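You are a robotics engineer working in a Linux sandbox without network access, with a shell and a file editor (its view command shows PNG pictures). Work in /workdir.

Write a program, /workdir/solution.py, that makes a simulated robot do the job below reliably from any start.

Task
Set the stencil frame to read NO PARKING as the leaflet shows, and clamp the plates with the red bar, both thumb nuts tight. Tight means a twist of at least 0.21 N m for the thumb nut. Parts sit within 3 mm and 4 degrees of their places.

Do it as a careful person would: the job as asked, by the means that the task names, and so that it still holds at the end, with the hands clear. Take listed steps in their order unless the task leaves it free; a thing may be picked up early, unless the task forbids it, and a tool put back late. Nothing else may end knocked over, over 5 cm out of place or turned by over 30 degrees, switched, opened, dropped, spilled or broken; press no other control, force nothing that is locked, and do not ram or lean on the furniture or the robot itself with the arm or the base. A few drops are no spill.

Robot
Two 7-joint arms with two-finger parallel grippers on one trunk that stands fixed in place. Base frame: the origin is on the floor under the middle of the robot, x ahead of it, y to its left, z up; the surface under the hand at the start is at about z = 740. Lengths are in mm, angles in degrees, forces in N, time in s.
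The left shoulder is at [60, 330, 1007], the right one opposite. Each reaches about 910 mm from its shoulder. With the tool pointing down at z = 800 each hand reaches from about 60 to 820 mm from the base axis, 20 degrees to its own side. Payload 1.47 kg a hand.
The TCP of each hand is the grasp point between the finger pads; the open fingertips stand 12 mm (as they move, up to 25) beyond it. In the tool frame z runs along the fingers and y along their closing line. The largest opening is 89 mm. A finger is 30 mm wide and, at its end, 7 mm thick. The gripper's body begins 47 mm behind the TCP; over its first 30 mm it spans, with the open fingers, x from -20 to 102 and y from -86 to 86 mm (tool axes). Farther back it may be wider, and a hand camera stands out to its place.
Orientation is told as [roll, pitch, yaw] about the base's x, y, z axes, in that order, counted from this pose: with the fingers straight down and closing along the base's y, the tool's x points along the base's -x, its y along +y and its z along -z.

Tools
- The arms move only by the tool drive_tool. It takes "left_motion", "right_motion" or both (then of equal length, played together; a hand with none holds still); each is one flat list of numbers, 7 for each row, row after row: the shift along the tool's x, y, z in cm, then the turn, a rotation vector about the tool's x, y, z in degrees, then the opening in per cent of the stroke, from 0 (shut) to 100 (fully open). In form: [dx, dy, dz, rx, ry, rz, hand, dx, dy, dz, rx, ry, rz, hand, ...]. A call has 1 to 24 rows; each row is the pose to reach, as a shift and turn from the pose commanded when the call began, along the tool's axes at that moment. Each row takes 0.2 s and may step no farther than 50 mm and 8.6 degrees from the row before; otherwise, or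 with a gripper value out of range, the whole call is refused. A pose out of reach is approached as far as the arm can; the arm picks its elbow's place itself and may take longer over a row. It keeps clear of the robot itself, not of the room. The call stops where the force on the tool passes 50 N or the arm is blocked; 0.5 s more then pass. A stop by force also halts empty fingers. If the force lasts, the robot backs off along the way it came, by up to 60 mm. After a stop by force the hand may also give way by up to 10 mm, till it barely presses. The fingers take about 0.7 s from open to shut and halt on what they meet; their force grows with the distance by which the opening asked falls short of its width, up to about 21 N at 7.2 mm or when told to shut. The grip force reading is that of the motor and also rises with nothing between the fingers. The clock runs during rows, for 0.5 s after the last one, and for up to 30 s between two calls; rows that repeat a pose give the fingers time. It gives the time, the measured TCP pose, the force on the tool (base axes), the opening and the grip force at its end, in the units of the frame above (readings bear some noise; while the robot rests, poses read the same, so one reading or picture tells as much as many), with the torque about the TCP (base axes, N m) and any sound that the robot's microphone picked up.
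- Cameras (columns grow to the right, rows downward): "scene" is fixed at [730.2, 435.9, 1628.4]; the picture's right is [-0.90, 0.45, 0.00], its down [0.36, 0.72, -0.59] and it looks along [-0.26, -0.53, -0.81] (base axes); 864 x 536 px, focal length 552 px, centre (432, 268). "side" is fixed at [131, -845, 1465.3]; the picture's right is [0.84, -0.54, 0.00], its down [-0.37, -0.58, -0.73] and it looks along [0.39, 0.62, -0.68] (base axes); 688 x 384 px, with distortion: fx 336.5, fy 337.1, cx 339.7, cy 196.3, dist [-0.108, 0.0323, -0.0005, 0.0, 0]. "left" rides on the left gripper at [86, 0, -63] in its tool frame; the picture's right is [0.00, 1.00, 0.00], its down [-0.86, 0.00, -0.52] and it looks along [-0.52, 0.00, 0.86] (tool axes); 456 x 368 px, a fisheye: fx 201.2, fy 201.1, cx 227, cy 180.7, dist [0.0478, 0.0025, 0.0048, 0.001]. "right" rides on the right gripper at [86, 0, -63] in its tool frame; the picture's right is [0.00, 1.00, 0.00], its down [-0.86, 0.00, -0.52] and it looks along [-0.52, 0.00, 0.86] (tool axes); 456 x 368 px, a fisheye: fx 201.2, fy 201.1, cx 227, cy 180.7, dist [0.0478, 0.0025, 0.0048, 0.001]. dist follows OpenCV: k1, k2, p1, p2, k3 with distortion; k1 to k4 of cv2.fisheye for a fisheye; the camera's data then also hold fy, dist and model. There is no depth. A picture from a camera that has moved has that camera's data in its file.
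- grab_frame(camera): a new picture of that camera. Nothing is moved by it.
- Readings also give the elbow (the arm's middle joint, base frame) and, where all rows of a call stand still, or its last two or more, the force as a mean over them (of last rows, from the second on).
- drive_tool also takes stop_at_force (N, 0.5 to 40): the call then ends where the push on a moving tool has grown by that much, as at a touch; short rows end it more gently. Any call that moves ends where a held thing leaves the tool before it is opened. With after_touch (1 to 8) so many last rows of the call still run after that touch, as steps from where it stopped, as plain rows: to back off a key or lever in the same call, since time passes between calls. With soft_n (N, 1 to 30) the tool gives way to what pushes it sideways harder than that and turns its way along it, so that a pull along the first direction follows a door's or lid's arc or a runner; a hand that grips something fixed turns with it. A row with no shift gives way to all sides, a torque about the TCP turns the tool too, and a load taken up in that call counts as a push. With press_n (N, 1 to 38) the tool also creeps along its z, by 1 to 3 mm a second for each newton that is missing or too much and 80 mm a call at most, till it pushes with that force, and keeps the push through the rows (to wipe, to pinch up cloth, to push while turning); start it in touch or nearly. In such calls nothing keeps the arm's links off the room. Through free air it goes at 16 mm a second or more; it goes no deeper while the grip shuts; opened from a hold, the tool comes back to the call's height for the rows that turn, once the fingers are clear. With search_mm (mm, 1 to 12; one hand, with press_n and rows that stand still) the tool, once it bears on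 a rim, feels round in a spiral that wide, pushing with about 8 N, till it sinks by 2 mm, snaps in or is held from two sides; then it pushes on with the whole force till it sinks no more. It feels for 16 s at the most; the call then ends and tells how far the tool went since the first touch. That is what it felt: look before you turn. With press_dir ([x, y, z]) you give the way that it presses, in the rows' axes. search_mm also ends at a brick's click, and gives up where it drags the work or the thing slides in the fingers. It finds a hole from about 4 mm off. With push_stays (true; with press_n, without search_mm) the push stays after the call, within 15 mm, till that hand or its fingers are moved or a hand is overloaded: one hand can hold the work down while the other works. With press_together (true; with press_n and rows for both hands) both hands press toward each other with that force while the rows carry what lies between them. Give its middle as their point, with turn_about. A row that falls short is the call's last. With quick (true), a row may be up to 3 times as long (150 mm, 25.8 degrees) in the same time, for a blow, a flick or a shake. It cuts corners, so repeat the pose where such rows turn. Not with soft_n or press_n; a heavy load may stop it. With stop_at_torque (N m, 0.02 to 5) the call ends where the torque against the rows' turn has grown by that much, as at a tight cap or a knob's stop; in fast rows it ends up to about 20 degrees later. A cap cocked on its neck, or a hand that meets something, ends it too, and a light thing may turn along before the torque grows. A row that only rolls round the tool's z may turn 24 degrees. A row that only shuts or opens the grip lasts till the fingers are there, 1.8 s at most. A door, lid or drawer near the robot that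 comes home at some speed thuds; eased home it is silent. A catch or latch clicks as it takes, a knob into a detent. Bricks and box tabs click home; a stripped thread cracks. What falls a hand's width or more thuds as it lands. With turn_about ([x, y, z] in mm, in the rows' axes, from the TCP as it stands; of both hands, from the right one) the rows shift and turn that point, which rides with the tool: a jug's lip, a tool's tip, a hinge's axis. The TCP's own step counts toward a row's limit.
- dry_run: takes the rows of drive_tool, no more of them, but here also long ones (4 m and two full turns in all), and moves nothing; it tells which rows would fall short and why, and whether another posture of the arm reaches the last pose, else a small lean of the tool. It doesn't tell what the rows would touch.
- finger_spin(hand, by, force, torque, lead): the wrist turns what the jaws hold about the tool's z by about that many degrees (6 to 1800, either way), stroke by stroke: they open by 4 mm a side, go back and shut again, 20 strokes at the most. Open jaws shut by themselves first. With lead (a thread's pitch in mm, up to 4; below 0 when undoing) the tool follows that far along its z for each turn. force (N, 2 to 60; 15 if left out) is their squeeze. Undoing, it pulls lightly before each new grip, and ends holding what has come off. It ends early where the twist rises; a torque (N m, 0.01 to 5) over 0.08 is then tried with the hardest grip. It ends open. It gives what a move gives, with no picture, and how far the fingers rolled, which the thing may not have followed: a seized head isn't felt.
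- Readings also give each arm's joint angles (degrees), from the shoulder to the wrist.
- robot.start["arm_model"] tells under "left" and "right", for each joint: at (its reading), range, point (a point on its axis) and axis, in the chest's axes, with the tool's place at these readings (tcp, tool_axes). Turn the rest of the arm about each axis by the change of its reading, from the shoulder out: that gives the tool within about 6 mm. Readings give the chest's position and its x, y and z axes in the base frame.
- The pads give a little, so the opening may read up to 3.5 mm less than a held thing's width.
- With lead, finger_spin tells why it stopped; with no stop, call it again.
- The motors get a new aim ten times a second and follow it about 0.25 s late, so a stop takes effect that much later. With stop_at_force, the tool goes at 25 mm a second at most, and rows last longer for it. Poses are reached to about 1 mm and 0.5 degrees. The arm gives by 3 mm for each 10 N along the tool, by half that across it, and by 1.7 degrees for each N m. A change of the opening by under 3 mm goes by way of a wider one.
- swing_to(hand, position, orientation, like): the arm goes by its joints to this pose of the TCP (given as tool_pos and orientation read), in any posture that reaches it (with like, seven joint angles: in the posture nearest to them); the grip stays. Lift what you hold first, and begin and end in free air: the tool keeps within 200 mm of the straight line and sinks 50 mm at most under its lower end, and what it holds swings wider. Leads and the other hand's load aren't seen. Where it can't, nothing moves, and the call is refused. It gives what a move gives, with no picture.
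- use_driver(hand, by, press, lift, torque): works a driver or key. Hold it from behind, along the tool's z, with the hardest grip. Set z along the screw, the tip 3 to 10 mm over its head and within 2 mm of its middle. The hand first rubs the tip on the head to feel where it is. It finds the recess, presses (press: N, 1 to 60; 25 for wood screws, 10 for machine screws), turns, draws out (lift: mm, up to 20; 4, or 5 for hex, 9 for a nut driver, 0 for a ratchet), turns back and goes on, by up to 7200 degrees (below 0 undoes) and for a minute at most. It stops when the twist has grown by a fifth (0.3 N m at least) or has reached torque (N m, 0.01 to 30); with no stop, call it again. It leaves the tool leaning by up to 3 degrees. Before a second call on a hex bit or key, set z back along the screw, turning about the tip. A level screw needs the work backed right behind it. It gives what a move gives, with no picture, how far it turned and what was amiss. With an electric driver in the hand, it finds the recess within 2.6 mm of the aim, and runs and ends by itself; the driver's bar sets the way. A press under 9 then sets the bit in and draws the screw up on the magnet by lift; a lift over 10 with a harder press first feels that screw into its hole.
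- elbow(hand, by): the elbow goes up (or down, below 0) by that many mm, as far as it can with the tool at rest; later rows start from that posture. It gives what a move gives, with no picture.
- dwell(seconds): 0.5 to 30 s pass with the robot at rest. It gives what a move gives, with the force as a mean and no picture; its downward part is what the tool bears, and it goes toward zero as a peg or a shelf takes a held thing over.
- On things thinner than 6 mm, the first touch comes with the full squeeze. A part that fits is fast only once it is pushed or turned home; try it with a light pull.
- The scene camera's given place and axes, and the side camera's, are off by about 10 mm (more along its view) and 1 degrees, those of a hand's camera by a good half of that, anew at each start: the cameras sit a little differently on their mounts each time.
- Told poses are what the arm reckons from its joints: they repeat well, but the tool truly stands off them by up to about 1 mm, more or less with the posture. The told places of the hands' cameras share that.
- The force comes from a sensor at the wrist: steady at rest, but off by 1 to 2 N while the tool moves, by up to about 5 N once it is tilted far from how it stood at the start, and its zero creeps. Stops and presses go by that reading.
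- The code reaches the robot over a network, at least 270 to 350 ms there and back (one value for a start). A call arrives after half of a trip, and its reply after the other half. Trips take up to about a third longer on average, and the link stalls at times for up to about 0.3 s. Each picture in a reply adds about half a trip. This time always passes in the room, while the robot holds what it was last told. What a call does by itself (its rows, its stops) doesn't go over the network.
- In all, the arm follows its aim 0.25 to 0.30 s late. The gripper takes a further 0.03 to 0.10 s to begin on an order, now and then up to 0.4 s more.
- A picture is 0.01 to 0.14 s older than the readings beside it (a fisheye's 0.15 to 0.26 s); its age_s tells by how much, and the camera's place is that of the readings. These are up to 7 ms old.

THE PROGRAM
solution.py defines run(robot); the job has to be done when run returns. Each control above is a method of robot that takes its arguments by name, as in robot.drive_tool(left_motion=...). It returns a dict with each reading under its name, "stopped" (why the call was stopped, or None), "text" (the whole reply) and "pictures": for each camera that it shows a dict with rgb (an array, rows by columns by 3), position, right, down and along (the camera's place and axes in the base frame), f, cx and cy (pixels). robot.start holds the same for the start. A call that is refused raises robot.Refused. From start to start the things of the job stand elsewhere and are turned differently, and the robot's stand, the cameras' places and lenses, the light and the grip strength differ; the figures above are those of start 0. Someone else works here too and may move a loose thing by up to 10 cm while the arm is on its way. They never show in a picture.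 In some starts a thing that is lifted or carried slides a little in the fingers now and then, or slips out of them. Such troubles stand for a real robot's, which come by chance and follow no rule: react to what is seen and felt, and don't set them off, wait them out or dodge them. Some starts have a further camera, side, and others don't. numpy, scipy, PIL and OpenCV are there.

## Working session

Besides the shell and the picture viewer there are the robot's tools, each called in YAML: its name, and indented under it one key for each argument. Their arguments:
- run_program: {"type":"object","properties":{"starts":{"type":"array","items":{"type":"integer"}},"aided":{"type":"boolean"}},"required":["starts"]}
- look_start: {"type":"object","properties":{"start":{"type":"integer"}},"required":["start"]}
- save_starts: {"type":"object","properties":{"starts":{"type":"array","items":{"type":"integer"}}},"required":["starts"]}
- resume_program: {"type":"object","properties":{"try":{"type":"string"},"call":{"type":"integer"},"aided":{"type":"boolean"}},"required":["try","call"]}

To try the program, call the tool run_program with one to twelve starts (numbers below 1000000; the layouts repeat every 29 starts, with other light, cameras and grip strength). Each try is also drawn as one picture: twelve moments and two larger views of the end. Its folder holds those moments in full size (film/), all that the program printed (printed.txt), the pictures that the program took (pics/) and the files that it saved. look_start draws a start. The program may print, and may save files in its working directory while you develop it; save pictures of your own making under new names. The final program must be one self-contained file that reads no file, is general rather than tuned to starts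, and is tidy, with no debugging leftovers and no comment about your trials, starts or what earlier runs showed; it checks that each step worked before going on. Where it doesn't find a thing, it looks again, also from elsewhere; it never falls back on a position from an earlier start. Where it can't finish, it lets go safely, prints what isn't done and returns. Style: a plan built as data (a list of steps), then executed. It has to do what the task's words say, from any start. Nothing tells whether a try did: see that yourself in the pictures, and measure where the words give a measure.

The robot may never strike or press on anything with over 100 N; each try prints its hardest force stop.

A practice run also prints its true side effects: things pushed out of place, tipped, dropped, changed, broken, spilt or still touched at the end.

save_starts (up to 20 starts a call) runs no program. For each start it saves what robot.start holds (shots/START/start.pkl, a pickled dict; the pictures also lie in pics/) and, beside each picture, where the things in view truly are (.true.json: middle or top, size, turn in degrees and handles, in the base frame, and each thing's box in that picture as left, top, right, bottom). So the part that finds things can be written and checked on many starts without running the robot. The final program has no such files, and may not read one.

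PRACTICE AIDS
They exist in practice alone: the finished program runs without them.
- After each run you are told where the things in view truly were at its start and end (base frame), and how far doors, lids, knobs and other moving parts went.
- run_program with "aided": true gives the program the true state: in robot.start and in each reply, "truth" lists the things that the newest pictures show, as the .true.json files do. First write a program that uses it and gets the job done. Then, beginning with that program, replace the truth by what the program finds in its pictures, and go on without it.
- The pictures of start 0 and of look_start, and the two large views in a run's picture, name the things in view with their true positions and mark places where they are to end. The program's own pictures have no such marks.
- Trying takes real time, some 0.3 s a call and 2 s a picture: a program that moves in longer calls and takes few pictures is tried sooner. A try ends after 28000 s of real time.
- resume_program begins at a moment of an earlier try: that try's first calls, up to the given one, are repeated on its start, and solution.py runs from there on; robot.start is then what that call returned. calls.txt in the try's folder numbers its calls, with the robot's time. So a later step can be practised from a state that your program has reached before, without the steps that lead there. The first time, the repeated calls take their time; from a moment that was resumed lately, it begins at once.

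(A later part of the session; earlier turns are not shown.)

View /workdir/v/a.png

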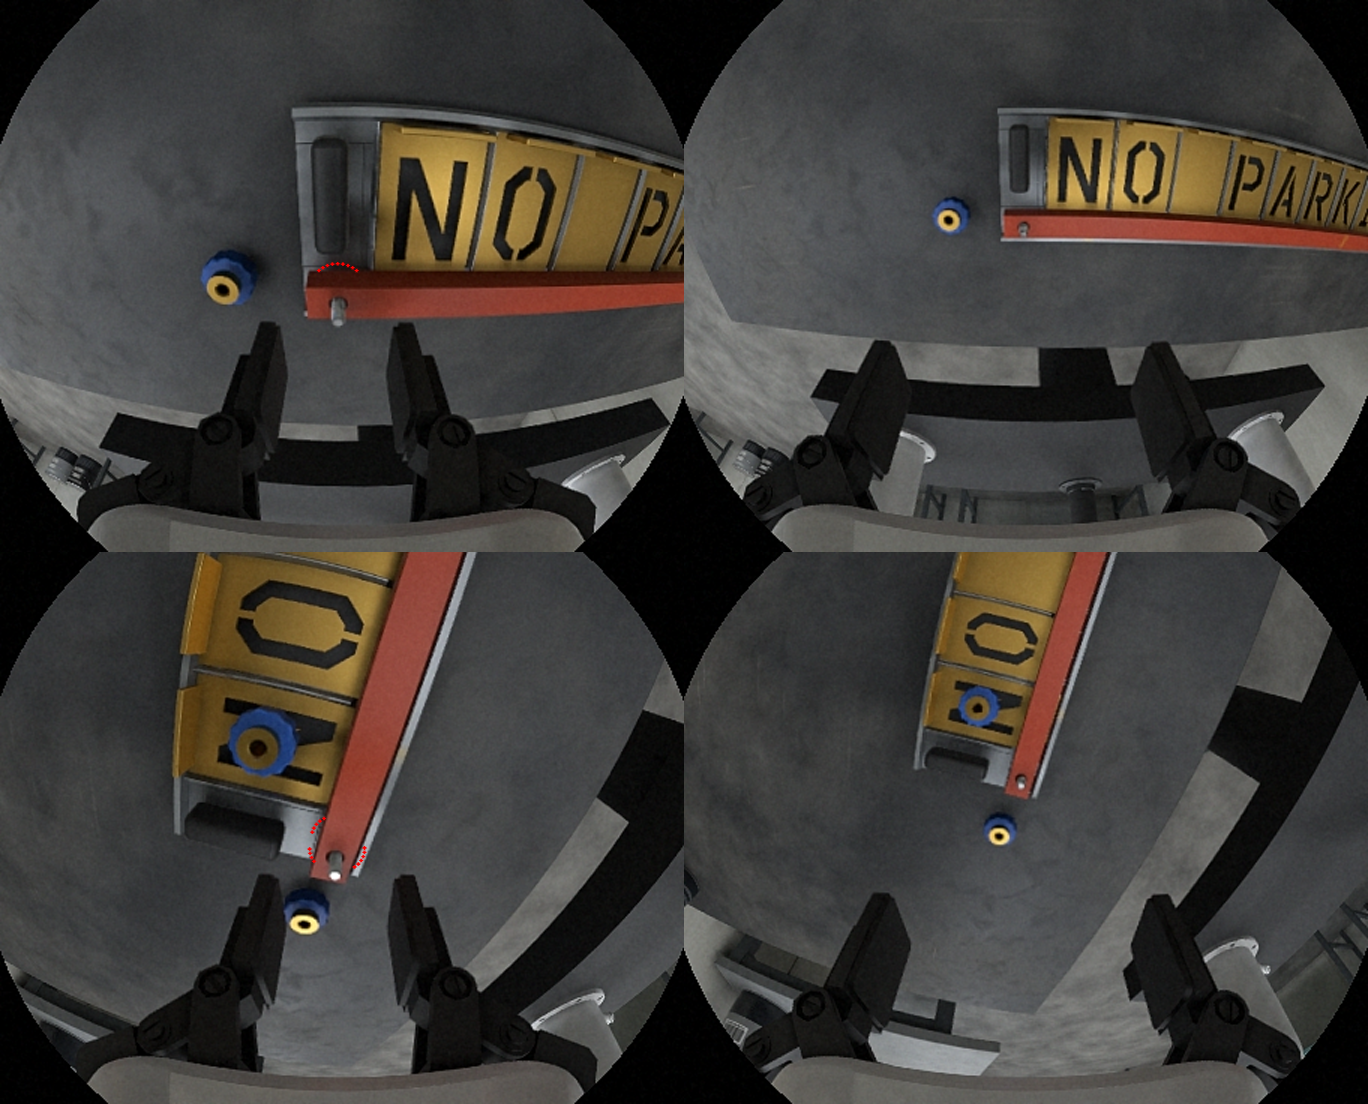

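```bash
cd /workdir && wc -l src/*.py && cat dev/mk.sh && cat src/c_job.py
```

```text
  581 src/a_see.py
  272 src/b_move.py
  596 src/c_job.py
 1449 total
#!/bin/bash
# mk.sh final | mk.sh [resume-tuple [explore-file]]
cd /workdir
cat src/a_see.py src/b_move.py src/c_job.py > dev/prog.py
if [ "$1" = final ]; then cp dev/prog.py solution.py; else (cat dev/prog.py; sed "s/@RESUME@/${1:-None}/" dev/wrap.py; [ -n "$2" ] && cat $2) > solution.py; fi
python3 -c "import solution" 


# ----------------------------------------------------------------------------------------- the job

HOVER = 45.0
TRIES = 12
SIGHT_ERROR = 2.0
NUT_SEAT_HEIGHT = TABLE + 23.0
SNUG, TIGHT = 0.1, 0.3  # N m
NUDGES = (0, 1.3, -1.3, 2.6, -2.6, 3.9, -3.9)  # along the text, to feel for a plate's pocket

# Places to look from: ahead of the frame, to the arm's own side of it, height, winding of the wrist.
NEAR_LOOKOUTS = [(20, 270, 260, 35), (10, 70, 190, 80), (-10, 240, 140, 180), (10, 380, 190, 270)]
FAR_LOOKOUTS = [(130, 420, 200, 35), (30, 60, 200, 35), (0, 430, 200, 270), (-60, 300, 200, 180)]


@dataclass
class Grasp:
    hold: np.ndarray  # the tool's pose in the part's axes
    opening: float
    slack: tuple  # how far the part may slide in the fingers
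    direct: bool  # whether the part can be fitted in this grasp, not only fetched
    cost: float
    kind: tuple  # the same for all grasps that put the fingertips in the same places


def grasp_at(point, yaw, lean, opening, slack, direct=True, cost=0):
    """A grasp with the lowest corners of the fingertips level with this point of the part."""
    sine = np.sin(np.radians(lean))
    tips = pose(point, (0, 0, yaw)) @ pose((-8 * sine, 0, 13 * abs(sine)))
    hold = tips @ pose(turn=(0, lean, 0)) @ DOWN @ pose((0, 0, -fingertip(0)))
    return Grasp(hold, opening, slack, direct, cost + 0.4 * abs(lean), (point, yaw % 180))


def plate_grasps():
    """A plate is taken by its tab: on its faces, on its ends or, where room is short, by a corner or the top."""
    on_faces, on_ends = (5, 0.5, 5, 0.5, 8, 0.3), (0.5, 5, 5, 8, 0.5, 3)
    for yaw, lean in product((0, 180), range(-25, 46, 5)):  # a positive lean raises the camera
        yield grasp_at((0, TAB_Y, 8), yaw, lean, 22, on_faces)
        yield grasp_at((0, TAB_Y, 4), yaw + 90, lean, 52, on_ends, direct=False)
        if lean % 20 == 0:
            yield grasp_at((0, TAB_Y, 11), yaw, lean, 10, on_faces, cost=35)
            yield from (grasp_at((x, TAB_Y, 8), yaw, lean, 16, on_faces, direct=False, cost=35) for x in (-19, 19))


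GRASPS = {
    PLATE: list(plate_grasps()),
    NUT: [grasp_at((0, 0, 5), yaw, lean, 42, (3, 3, 0.3, 1, 1, 0.1), direct=not lean)
          for yaw in range(0, 360, 15) for lean in (0, -20, 20)],
}
BAR_GRASPS = {side: [grasp_at((-side * x, 0, 7), 90 - side * 90, lean, 34, (10, 3, 1, 1, 0.3, 1))
                     for x in range(125, 246, 15) for lean in range(-20, 21, 10)] for side in (-1, 1)}


def rightwards(bar):
    """Of the two poses that describe how the bar lies, the one whose x points to the robot's right."""
    return bar if bar[1, 0] < 0 else bar @ pose(turn=(0, 0, 180))


def spanning(left, right):
    """The pose of the bar with its holes at these points."""
    along = unit(right - left)
    across = unit(np.cross((0, 0, 1), along))
    result = pose((left + right) / 2)
    result[:3, :3] = np.c_[along, across, np.cross(along, across)]
    return result


class Job:
    def __init__(self, robot):
        self.hands = Hands(robot)
        self.arms = self.hands.arms
        self.frame = None
        self.leaflet = None
        self.loose = []
        self.fitted = {}
        self.sources = {}  # where each loaded hand stood as it took its part

    # ---- what stands where

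    def screens(self, *but):
        """The (pose, boxes) pairs of all that may hide a part or stand in a finger's way."""
        parts = [part for part in [*self.loose, *self.fitted.values()] if part not in but]
        return [(part.pose, part.shape.boxes) for part in parts]

    def fixed_screens(self):
        fitted = [(part.pose, part.shape.boxes) for part in self.fitted.values()]
        return [(self.leaflet, LEAFLET.boxes), (self.frame, FRAME.screens), *fitted]

    def lies_free(self, part):
        """Whether the part lies flat on the table, clear of the frame."""
        rim = np.c_[part.shape.edges[:, :3], np.zeros(len(part.shape.edges))]
        flat = laid_flat(part.pose)
        return norm(offset(flat, part.pose)) < 2 and clearance(flat, rim, [(self.frame, FRAME.boxes)]) > 0

    def other(self, arm):
        return next(other for other in self.arms if other is not arm)

    def arm_for(self, where):
        """The arm on whose side of the frame's middle this place lies."""
        return max(self.arms, key=lambda arm: arm.side * (where[1, 3] - self.frame[1, 3]))

    def tall_things(self, arm):
        things = [(self.other(arm).pose, [((-60, 105), (-75, 75), (-330, 25))])]
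        if self.leaflet is not None:
            things.append((self.leaflet, [((-215, 215), (0, 300), (-175, 0))]))
        return things

    def roomy(self, arm, places):
        """Those of these tool poses that the arm reaches with room to spare."""
        balls, things = hand_balls(arm.grip), self.tall_things(arm)[1:]
        return [place for place in places if arm.reaches(place) and clearance(place, balls, things) > 20]

    def lookout(self, arm, ahead, aside, height, winding):
        x, y, _ = self.frame[:3, 3]
        return arm.upright((max(x, 410) + ahead, y + arm.side * aside, TABLE + height), winding)

    def facing_frame(self, arm, place):
        """The upright tool pose at this place that has the camera most nearly over the frame."""
        mark = self.frame @ pose((0.97 * placed(inv(self.frame), place)[0], 50, 0))
        tools = [arm.upright(place, winding) for winding in range(35, 330, 5)]
        return min(tools, key=lambda tool: apart(tool @ CAMERA_MOUNT, mark))

    def park(self, arm):
        place = arm.upright((390, self.frame[1, 3] / 2 + arm.side * 500, TABLE + 170), 120)
        if apart(arm.pose, place) > 10:
            self.hands.travel(arm, place, self.tall_things(arm))

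    def go(self, arm, target, load=()):
        other = self.other(arm)
        if min(other.side * (other.pose[1, 3] - where[1, 3]) for where in (arm.pose, target)) < 380:
            self.park(other)
        self.hands.travel(arm, target, self.tall_things(arm), load)

    def notice(self, views, near=None):
        """Enter the loose parts that these views show."""
        screens = self.fixed_screens()
        found = find_plates(views, screens, near) + find_nuts(views, screens, near)
        if "bar" not in self.fitted and not any(part.name == "bar" for part in self.loose):
            found += find_bar(views, screens)
        for part in found:
            def same(other):
                return other.shape is part.shape and apart(other.pose, part.pose) < 20
            if not any(map(same, self.fitted.values())):
                self.loose = [other for other in self.loose if not same(other)] + [part]

    def seek(self, name):
        """The loose parts of this name; looks round if none is known."""
        lookouts = [(arm, place) for places in (FAR_LOOKOUTS, NEAR_LOOKOUTS) for arm in self.arms for place in places]
        views = []
        while not any(part.name == name for part in self.loose):
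            require(lookouts, "the part is nowhere to be seen")
            arm, place = lookouts.pop(0)
            arm.grip = FULL_OPENING
            self.go(arm, self.lookout(arm, *place))
            views.append(self.hands.look(arm))
            self.notice(views)
        return [part for part in self.loose if part.name == name]

    def note_fitted(self, key, part, where):
        self.loose.remove(part)
        self.fitted[key], part.pose = part, where

    def look_round(self, arm, near):
        """Look from higher up at a place where a part has gone missing."""
        azimuth, distance = arm.stance(near @ DOWN)[:2]
        winding = np.clip(arm.stance(arm.pose)[3], 35, 325)
        distances = np.arange(np.clip(distance, 300, 640), 280, -20)
        places = [arm.pose_at(azimuth, shorter, TABLE + 170, winding) for shorter in distances]
        arm.grip = FULL_OPENING
        self.go(arm, [*self.roomy(arm, places), places[-1]][0])
        self.notice([self.hands.look(arm)], near)

    def frame_in(self, view, held=None, where=None):
        """The frame's pose as this view shows it past a held part; takes note if the frame has shifted."""
        screens = self.screens(held, *(part for part in self.fitted.values() if part.shape is not NUT))
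        screens += [(where, held.shape.boxes)] if held else []
        guess = self.frame
        if "bar" in self.fitted:
            guess = laid_flat(fit(BAR, self.frame @ BAR_SEAT, [view], LYING, 20, screens).pose @ inv(BAR_SEAT))
        found = best_of(fit(assembly(self.fitted), guess, [view], NUDGED, span, screens) for span in (4, 10))
        if found.support < 0.6:
            found = max(found, find_frame(view, LYING, self.frame, self.fitted, screens),
                        key=lambda other: other.support - apart(other.pose, self.frame) / 500)
            require(found.support > 0.5, "the frame is not where it was")
        seen = laid_flat(found.pose)
        drift = apart(seen @ inv(self.frame) @ view.camera, view.camera)
        shift = between(self.frame, seen, 1 - SIGHT_ERROR / max(drift, SIGHT_ERROR)) @ inv(self.frame)
        self.frame = shift @ self.frame
        for part in self.fitted.values():
            part.pose = shift @ part.pose
        return found.pose

    # ---- picking and carrying

    def awkwardness(self, arm, grasp, where, obstacles):
        """How badly the hand stands when it holds a part at this pose; infinite if it cannot."""
        tool, balls = where @ grasp.hold, hand_balls(grasp.opening)
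        if not (arm.reaches(tool) and arm.reaches(raised(tool, HOVER))):
            return np.inf
        room = clearance(tool, balls, self.tall_things(arm)[1:])
        if room <= 0 or np.min(placed(tool, balls[:, :3])[:, 2] - balls[:, 3]) < TABLE:
            return np.inf
        stretch, winding = arm.stretch(tool), arm.stance(tool)[3]
        excesses = [0.3 * (stretch - 600), 0.2 * (190 - stretch), 0.2 * (abs(winding - 180) - 120),
                    0.7 * (20 - arm.wrist_bend(tool)), 0.5 * (30 - room), 8 * (5 - clearance(tool, balls, obstacles)),
                    0.03 * arm.side * (self.frame[1, 3] - tool[1, 3])]
        return grasp.cost + sum(max(0.0, excess) for excess in excesses)

    def best_way(self, part, start, goal, direct=True):
        """The easiest way to bring a part from one pose to another: cost, arm, grasp and last pose."""
        obstacles = self.screens(part) + [(self.frame, FRAME.boxes)]
        facing = {arm: self.facing_frame(arm, goal[:3, 3]) for arm in self.arms}
        ways = [(np.inf, None, None, goal)]
        for arm, grasp in product(self.arms, GRASPS[part.shape]):
            cost = self.awkwardness(arm, grasp, start, obstacles) if grasp.direct or not direct else np.inf
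            if cost < np.inf:
                end = goal
                if part.shape is NUT:
                    end = pose(goal[:3, 3], (0, 0, yaw_of(facing[arm]) - yaw_of(grasp.hold)))
                cost += self.awkwardness(arm, grasp, end, [] if direct else obstacles)
                cost += 40 * part.failed.count(grasp.kind) if start is part.pose else 0
                windings = [arm.stance(tool)[3] for tool in (arm.pose, start @ grasp.hold, end @ grasp.hold)]
                ways.append((cost + 0.01 * np.abs(np.diff(windings)).sum(), arm, grasp, end))
        return min(ways, key=lambda way: way[0])

    def best_stopover(self, part, goal):
        """The easiest way to a free spot on the table from which the part can be taken on to its goal."""
        obstacles = self.screens(part) + [(self.frame, FRAME.boxes)] + self.tall_things(self.arms[0])[1:]
        footprint = np.array([(0, 0, 0, norm(corners(part.shape.boxes)[:, :2], axis=1).max())])
        steps = product(range(-120, 241, 20), range(-450, 451, 30))
        spots = [on_table(*(self.frame[:2, 3] + step), 0) for step in steps]
        spots = [spot for spot in spots if clearance(spot, footprint, obstacles) > 12]
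        shoulders = [pose(self.arm_for(where).shoulder) for where in (part.pose, goal)]
        spots.sort(key=lambda spot: max(520, *(apart(spot, shoulder) for shoulder in shoulders))
                   + 0.1 * apart(spot, part.pose))
        ways = [(np.inf, None, None, goal)]
        for spot, yaw in product(spots[:12:2], range(0, 360, 45)):
            cost, arm, grasp, stop = self.best_way(part, part.pose, spot @ pose(turn=(0, 0, yaw)), direct=False)
            if cost < min(way[0] for way in ways):
                ways.append((cost + self.best_way(part, stop, goal)[0], arm, grasp, stop))
        return min(ways, key=lambda way: way[0])

    def confirm(self, part, views):
        """Measure a loose part from close by; gives whether it is the same and about where it was."""
        screens = self.fixed_screens()
        if part.shape is PLATE:
            found = identify_plate(part.pose, views, screens)
        else:
            fitted = best_of(loose_fits(part.shape, part.pose, views, screens))
            found = Part(part.name, part.shape, fitted.pose) if fitted.support > 0.55 else None
        if found is None:
            self.loose.remove(part)
            self.look_round(views[0].arm, part.pose)
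            return False
        if found.name != part.name or norm(offset(part.pose, found.pose)) > 12:
            self.loose[self.loose.index(part)] = found
            return False
        part.pose = found.pose
        return True

    def take(self, targets):
        """Sink onto these grasps, shut the fingers and lift."""
        if self.hands.lower(targets, step=5):
            require(all(arm.pose[2, 3] < targets[arm][2, 3] + 3 for arm in targets), "the fingers met something")
            self.hands.move({arm: raised(arm.pose, 1) for arm in targets})
        self.hands.set_grip(targets, 0)
        require(all(arm.holds_something() for arm in targets), "the fingers closed on nothing")
        self.sources = {arm: arm.pose for arm in targets}
        self.hands.lift(targets, HOVER)

    def pick(self, arm, part, grasp):
        """Take a loose part and lift it; gives its pose in the tool's axes."""
        arm.grip = grasp.opening
        hover, views = raised(part.pose @ grasp.hold, HOVER), []
        turns = [] if self.lies_free(part) else [70, -70, 40, -40]
        turned = [arm.pose_at(*arm.stance(hover) + (0, 0, 10, turn, 0, 0, 0)) for turn in turns]
        for place in [*self.roomy(arm, turned)[:1], hover]:
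            self.go(arm, place)
            views.append(self.hands.look(arm))
        require(self.confirm(part, views), "the part does not lie where it was seen")
        part.failed.append(grasp.kind)
< truncated lines 294-297 >
...inv(grasp.hold)[1, 3]
        return held

    def carry(self, arm, part, grasp, held, goal):
        """Bring the held part over a pose; gives a view from there and how the part now sits."""
        try:
            self.go(arm, raised(goal, HOVER) @ inv(held), placed(held, corners(part.shape.boxes)))
        finally:
            part.pose = laid_flat(arm.pose @ held)
        view = self.hands.look(arm)
        found = best_of(fit(part.shape, view.tool @ held, [view], grasp.slack, span, self.screens(part))
                        for span in (3, 6, 12))
        require(found.support > 0.5, "the part is no longer in the fingers")
        return view, inv(view.tool) @ found.pose

    def let_go(self, arms, opening):
        self.hands.set_grip(arms, opening)
        self.sources = {}
        self.hands.lift(arms, HOVER)

    def fetch(self, name, goal):
        """Pick a part up in a grasp that suits its goal, moving it closer first if there is none."""
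        side = self.arm_for(goal).side
        part = min(self.seek(name), key=lambda part: (self.lies_free(part), -side * part.pose[1, 3]))
        cost, arm, grasp, end = self.best_way(part, part.pose, goal)
        if cost > 30:
            detour, helper, first_grasp, stop = self.best_stopover(part, goal)
            if detour + 15 < cost:
                _, held = self.carry(helper, part, first_grasp, self.pick(helper, part, first_grasp), stop)
                self.hands.move({helper: raised(stop, 10) @ inv(held)})
                self.hands.lower({helper: raised(stop, -3) @ inv(held)})
                self.let_go([helper], first_grasp.opening)
                cost, arm, grasp, end = self.best_way(part, part.pose, goal)
        require(arm, "no hand can take the part where it lies")
        return arm, part, grasp, self.pick(arm, part, grasp), end

    def bring_back(self):
        """Bring the held part back over the place where it was taken."""
        targets = {arm: raised(source, HOVER) for arm, source in self.sources.items()}
        self.hands.lift(targets, max(2, *(target[2, 3] - arm.pose[2, 3] for arm, target in targets.items())))
        if len(targets) == 1:
            self.go(*targets.popitem())
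        else:
            self.hands.move(targets, step=15)

    def recover(self):
        """Set down whatever the hands hold, where it came from if they can, and raise them."""
        if self.sources and all(arm.holds_something() for arm in self.sources):
            with suppress(Trouble):
                self.bring_back()
        self.sources = {}
        loaded = [arm for arm in self.arms if arm.holds_something()]
        if loaded:
            self.hands.lower({arm: raised(arm.pose, TABLE + fingertip(0) + 3 - arm.pose[2, 3]) for arm in loaded})
            self.hands.set_grip(loaded, max(arm.opening for arm in loaded) + 14)
        for arm in self.arms:
            if arm.pose[2, 3] < TABLE + 85:
                self.hands.lift([arm], TABLE + 90 - arm.pose[2, 3])

    # ---- the steps

    def locate_frame(self):
        for x, y, winding in ((430, 300, 35), (430, 200, 90), (460, 220, 55)):
            fits = []
            for arm in self.arms:
                self.hands.swing(arm, arm.upright((x, arm.side * y, TABLE + 260), winding))
            for arm in self.arms:
                fits.append(find_frame(self.hands.look(arm), UNCALIBRATED))
            if min(found.support for found in fits) > 0.5 and norm(offset(fits[0].pose, fits[1].pose)) < 45:
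                middle = between(fits[0].pose, fits[1].pose, 0.5)
                self.frame = on_table(*middle[:2, 3], yaw_of(middle))
                return
        raise Trouble("the frame is nowhere to be seen")

    def survey(self):
        """Calibrate the hand cameras on the frame, and find the leaflet and the parts."""
        views, frames = [], []
        for arm in self.arms:
            arm.mount = CAMERA_MOUNT
        self.locate_frame()
        for arm in self.arms:
            self.park(self.other(arm))
            for lookout in NEAR_LOOKOUTS:
                self.hands.swing(arm, self.lookout(arm, *lookout))
                views.append(self.hands.look(arm))
            found = calibrate(arm, [view for view in views if view.arm is arm], self.frame)
            require(found.support > 0.65, "the pictures of the frame disagree")
            frames.append(found.pose)
            self.frame = between(frames[0], frames[-1], 0.5)
        require(apart(*frames) < 4, "the two cameras disagree")
        leaflet = find_leaflet(views)
        require(leaflet.support > 0.4, "the leaflet is nowhere to be seen")
        self.leaflet = leaflet.pose
        self.notice(views)

    def feel_for_pocket(self, arm, goal, held):
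        """Set the held plate down here and there till it sinks between the dividers."""
        def touch_down(nudge):
            seat = goal @ pose((nudge, 0, 0)) @ inv(held)
            self.hands.move({arm: raised(seat, 11)}, step=10)
            self.hands.lower({arm: raised(seat, -3)})
            return arm.pose[2, 3] - seat[2, 3]

        heights = []
        for nudge in NUDGES:
            heights.append(touch_down(nudge))
            if heights[-1] < 2 or np.ptp(heights) > 3:
                break
        if heights[-1] > min(heights) + 2:
            touch_down(NUDGES[np.argmin(heights)])

    def inspect(self, indices):
        """Read and measure these plates in the frame from two places; any that is amiss counts as loose again."""
        middle = np.clip(np.mean(indices), 2, len(TEXT) - 3)
        arm = self.arm_for(self.frame @ pocket(middle))
        arm.grip = FULL_OPENING
        views, frames = [], []
        for step in (-1, 1):
            self.go(arm, self.facing_frame(arm, placed(self.frame @ pocket(middle + step), (0, -70, 110))))
            views.append(self.hands.look(arm))
            frames.append(self.frame_in(views[-1]))
        for view, frame in zip(views, frames):
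            view.tool = self.frame @ inv(frame) @ view.tool
        for index in indices:
            plate = self.fitted.pop(index)
            if pocket_shows(TEXT[index], plate.pose, views, self.fixed_screens()):
                self.fitted[index] = plate
            else:
                self.loose.append(plate)

    def set_plate(self, index):
        """Lay the right plate into this pocket unless it has one."""
        if index in self.fitted:
            return
        arm, plate, grasp, held, goal = self.fetch(TEXT[index], self.frame @ pocket(index))
        beside = [goal @ pose((shift, 0, 0)) for shift in (45, 30, 15) if held[0, 0] < 0]
        beside = [where for where in beside if arm.reaches(raised(where, HOVER) @ inv(held))]
        view, held = self.carry(arm, plate, grasp, held, [*beside, goal][0])
        plate.pose = goal = self.frame_in(view, plate, view.tool @ held) @ pocket(index)
        self.hands.move({arm: raised(goal, 38) @ inv(held)})
        self.feel_for_pocket(arm, goal, held)
        self.let_go([arm], 14)

        seated = pocket_shows(TEXT[index], goal, [self.hands.look(arm)], self.fixed_screens())
        self.note_fitted(index, plate, self.frame @ pocket(index))
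        if not seated:
            self.inspect([index])
        require(index in self.fitted, "the plate does not lie in its pocket")

    def check_text(self):
        """Read the plates in the frame, and set again those that are amiss."""
        for index in range(len(TEXT)):
            self.set_plate(index)
        self.inspect(range(5))
        self.inspect(range(5, len(TEXT)))
        require(len(self.fitted) == len(TEXT), "a plate is amiss")

    def pick_bar(self, bar):
        """Both hands take the bar, each with its camera over one hole; gives their poses in its axes."""
        bar.pose, goal = rightwards(bar.pose), rightwards(self.frame @ BAR_SEAT)
        obstacles = self.screens(bar) + [(self.frame, FRAME.boxes)]
        grasps, views = {}, []
        for arm in self.arms:
            costs = [self.awkwardness(arm, grasp, bar.pose, obstacles) + self.awkwardness(arm, grasp, goal, [])
                     + 0.1 * abs(abs((grasp.hold @ CAMERA_MOUNT)[0, 3]) - STUD_X) for grasp in BAR_GRASPS[arm.side]]
            require(min(costs) < np.inf, "the bar is out of reach")
            grasps[arm] = BAR_GRASPS[arm.side][np.argmin(costs)]
        for arm in sorted(self.arms, key=lambda arm: arm.side * (arm.pose[1, 3] - self.frame[1, 3])):
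            arm.grip = grasps[arm].opening
            self.hands.travel(arm, raised(bar.pose @ grasps[arm].hold, HOVER), self.tall_things(arm))
            views.append(self.hands.look(arm))
        require(self.confirm(bar, views), "the bar does not lie where it was seen")
        self.take({arm: bar.pose @ grasp.hold for arm, grasp in grasps.items()})
        return {arm: inv(bar.pose) @ source for arm, source in self.sources.items()}

    def lay_bar(self):
        bar = self.seek("bar")[0]
        holds = self.pick_bar(bar)
        beside = rightwards(self.frame @ BAR_SEAT @ pose((0, -40, HOVER - 3)))
        way = paced(lambda share: between(raised(bar.pose, HOVER), beside, share), step=25, turn=2)
        self.hands.follow({arm: [where @ hold for where in way] for arm, hold in holds.items()})

        holes, studs = [], []
        for arm in self.arms:
            view = self.hands.look(arm)
            found = fit(BAR, view.tool @ inv(holds[arm]), [view], BAR_GRASPS[arm.side][0].slack)
            require(found.support > 0.5, "the bar is no longer in the fingers")
            frame = self.frame_in(view, bar, found.pose)
            holes.append(placed(found.pose, (-arm.side * STUD_X, 0, 0)))
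            studs.append(placed(rightwards(frame @ BAR_SEAT), (-arm.side * STUD_X, 0, 0)))
        goal = spanning(*studs)
        seats = {arm: goal @ inv(spanning(*holes)) @ arm.pose for arm in self.arms}

        def over_seats(height):
            return {arm: raised(seat, height) for arm, seat in seats.items()}

        def gap():
            return max(arm.pose[2, 3] - seat[2, 3] for arm, seat in seats.items())

        self.hands.move(over_seats(42), step=15)
        self.hands.move(over_seats(35))
        self.hands.lower(over_seats(-3), force=8)
        if gap() > 20:
            self.hands.wiggle(self.arms, 3.5)
            self.hands.lower(over_seats(-3), force=8)
        require(gap() < 20, "the bar does not go over the studs")
        self.let_go(self.arms, 32)

        found = fit(BAR, goal, [self.hands.look(arm) for arm in self.arms], LYING, 4)
        bar.pose = found.pose
        require(found.support > 0.6 and apart(found.pose, goal) < 4, "the bar does not lie on the plates")
        self.note_fitted("bar", bar, self.frame @ BAR_SEAT)

    def thread_nut(self, side):
        arm, nut, grasp, held, goal = self.fetch("nut", self.frame @ stud(side))
        view, held = self.carry(arm, nut, grasp, held, raised(goal, -20))
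        goal[:3, 3] = (self.frame_in(view, nut, view.tool @ held) @ stud(side))[:3, 3]

        def on_stud():
            require(arm.holds_something(), "the nut is no longer in the fingers")
            return offset(goal, arm.pose @ held)[2] < -3

        self.hands.move({arm: raised(goal, 5) @ inv(held)}, step=10)
        self.hands.lower({arm: raised(goal, -8) @ inv(held)}, step=1)
        if not on_stud():
            self.hands.press(arm)
        if not on_stud():
            self.hands.press(arm, search_mm=4)
        require(on_stud(), "the nut does not go on the stud")
        self.note_fitted(("nut", side), nut, arm.pose @ held)
        self.sources = {}
        self.hands.spin(arm, 450, SNUG)
        self.let_go([arm], grasp.opening)

    def set_nut(self, side):
        """Put a nut on this stud unless it has one, and measure it; gives the tool pose to turn it in."""
        if ("nut", side) not in self.fitted:
            self.thread_nut(side)
        nut, grasp = self.fitted["nut", side], GRASPS[NUT][0]
        arm = self.arm_for(nut.pose)
        arm.grip = grasp.opening
        self.go(arm, raised(self.facing_frame(arm, (nut.pose @ grasp.hold)[:3, 3]), 25))
        view = self.hands.look(arm)
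        x, y, _ = (self.frame_in(view) @ stud(side))[:3, 3]
        found = fit(NUT, pose((x, y, nut.pose[2, 3])), [view], (0.3, 0.3, 10, 0.3, 0.3, 0.1))
        if found.support < 0.3:
            del self.fitted["nut", side]
        require(found.support > 0.6 and norm(found.pose[:2, 3] - (x, y)) < 3, "the nut is not on its stud")
        nut.pose = pose(found.pose[:3, 3])
        return arm, nut, self.facing_frame(arm, (nut.pose @ grasp.hold)[:3, 3])

    def turn_nut(self, side, torque, play=-np.inf):
        """Screw a nut down till it takes this torque, or has only this much play over the bar."""
        resists = False
        for _ in range(6):
            arm, nut, tool = self.set_nut(side)
            gap = nut.pose[2, 3] - NUT_SEAT_HEIGHT
            if resists or gap < play + 0.5:
                require(gap < 2, "the nut binds above the bar")
                return
            require(not self.hands.lower({arm: tool}, step=5), "the fingers met something")
            resists = self.hands.spin(arm, min(900, 360 * (gap - play) / THREAD_PITCH), torque)
            self.hands.lift([arm], 25)
        raise Trouble("the nut does not go down")

    def withdraw(self):
        for arm in self.arms:
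            self.hands.lift([arm], 40)
            self.park(arm)


# The studs stand beyond the plates, so a nut that bears alone would lever the bar's other end up.
PLAN = [
    ("find the frame and the parts", Job.survey),
    *((f"set plate {index + 1}, '{letter}'", Job.set_plate, index) for index, letter in enumerate(TEXT)),
    ("check the text", Job.check_text),
    ("lay the bar over the studs", Job.lay_bar),
    ("set the first nut on its stud", Job.set_nut, -1),
    ("run the first nut down", Job.turn_nut, -1, SNUG, 0.7),
    ("set the second nut on its stud", Job.set_nut, 1),
    ("run the second nut down", Job.turn_nut, 1, SNUG),
    ("tighten the first nut", Job.turn_nut, -1, TIGHT),
    ("tighten the second nut", Job.turn_nut, 1, TIGHT),
    ("check that the first nut is still tight", Job.turn_nut, -1, TIGHT),
    ("check that the second nut is still tight", Job.turn_nut, 1, TIGHT),
    ("take the hands away", Job.withdraw),
]


def carry_out(job, title, action, *arguments):
    """Try a step till it works; gives whether it did."""
    for _ in range(TRIES):
        try:
            action(job, *arguments)
            return True
        except Trouble as trouble:
            print(f"{title}: {trouble}")
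        try:
            job.recover()
        except Trouble as trouble:
            print(f"letting go: {trouble}")
    return False


def run(robot):
    job = Job(robot)
    for number, step in enumerate(PLAN):
        if not carry_out(job, *step):
            print("Not done:", "; ".join(title for title, *_ in PLAN[number:]))
            return
    print(f"The frame reads {TEXT} and is clamped.")
```

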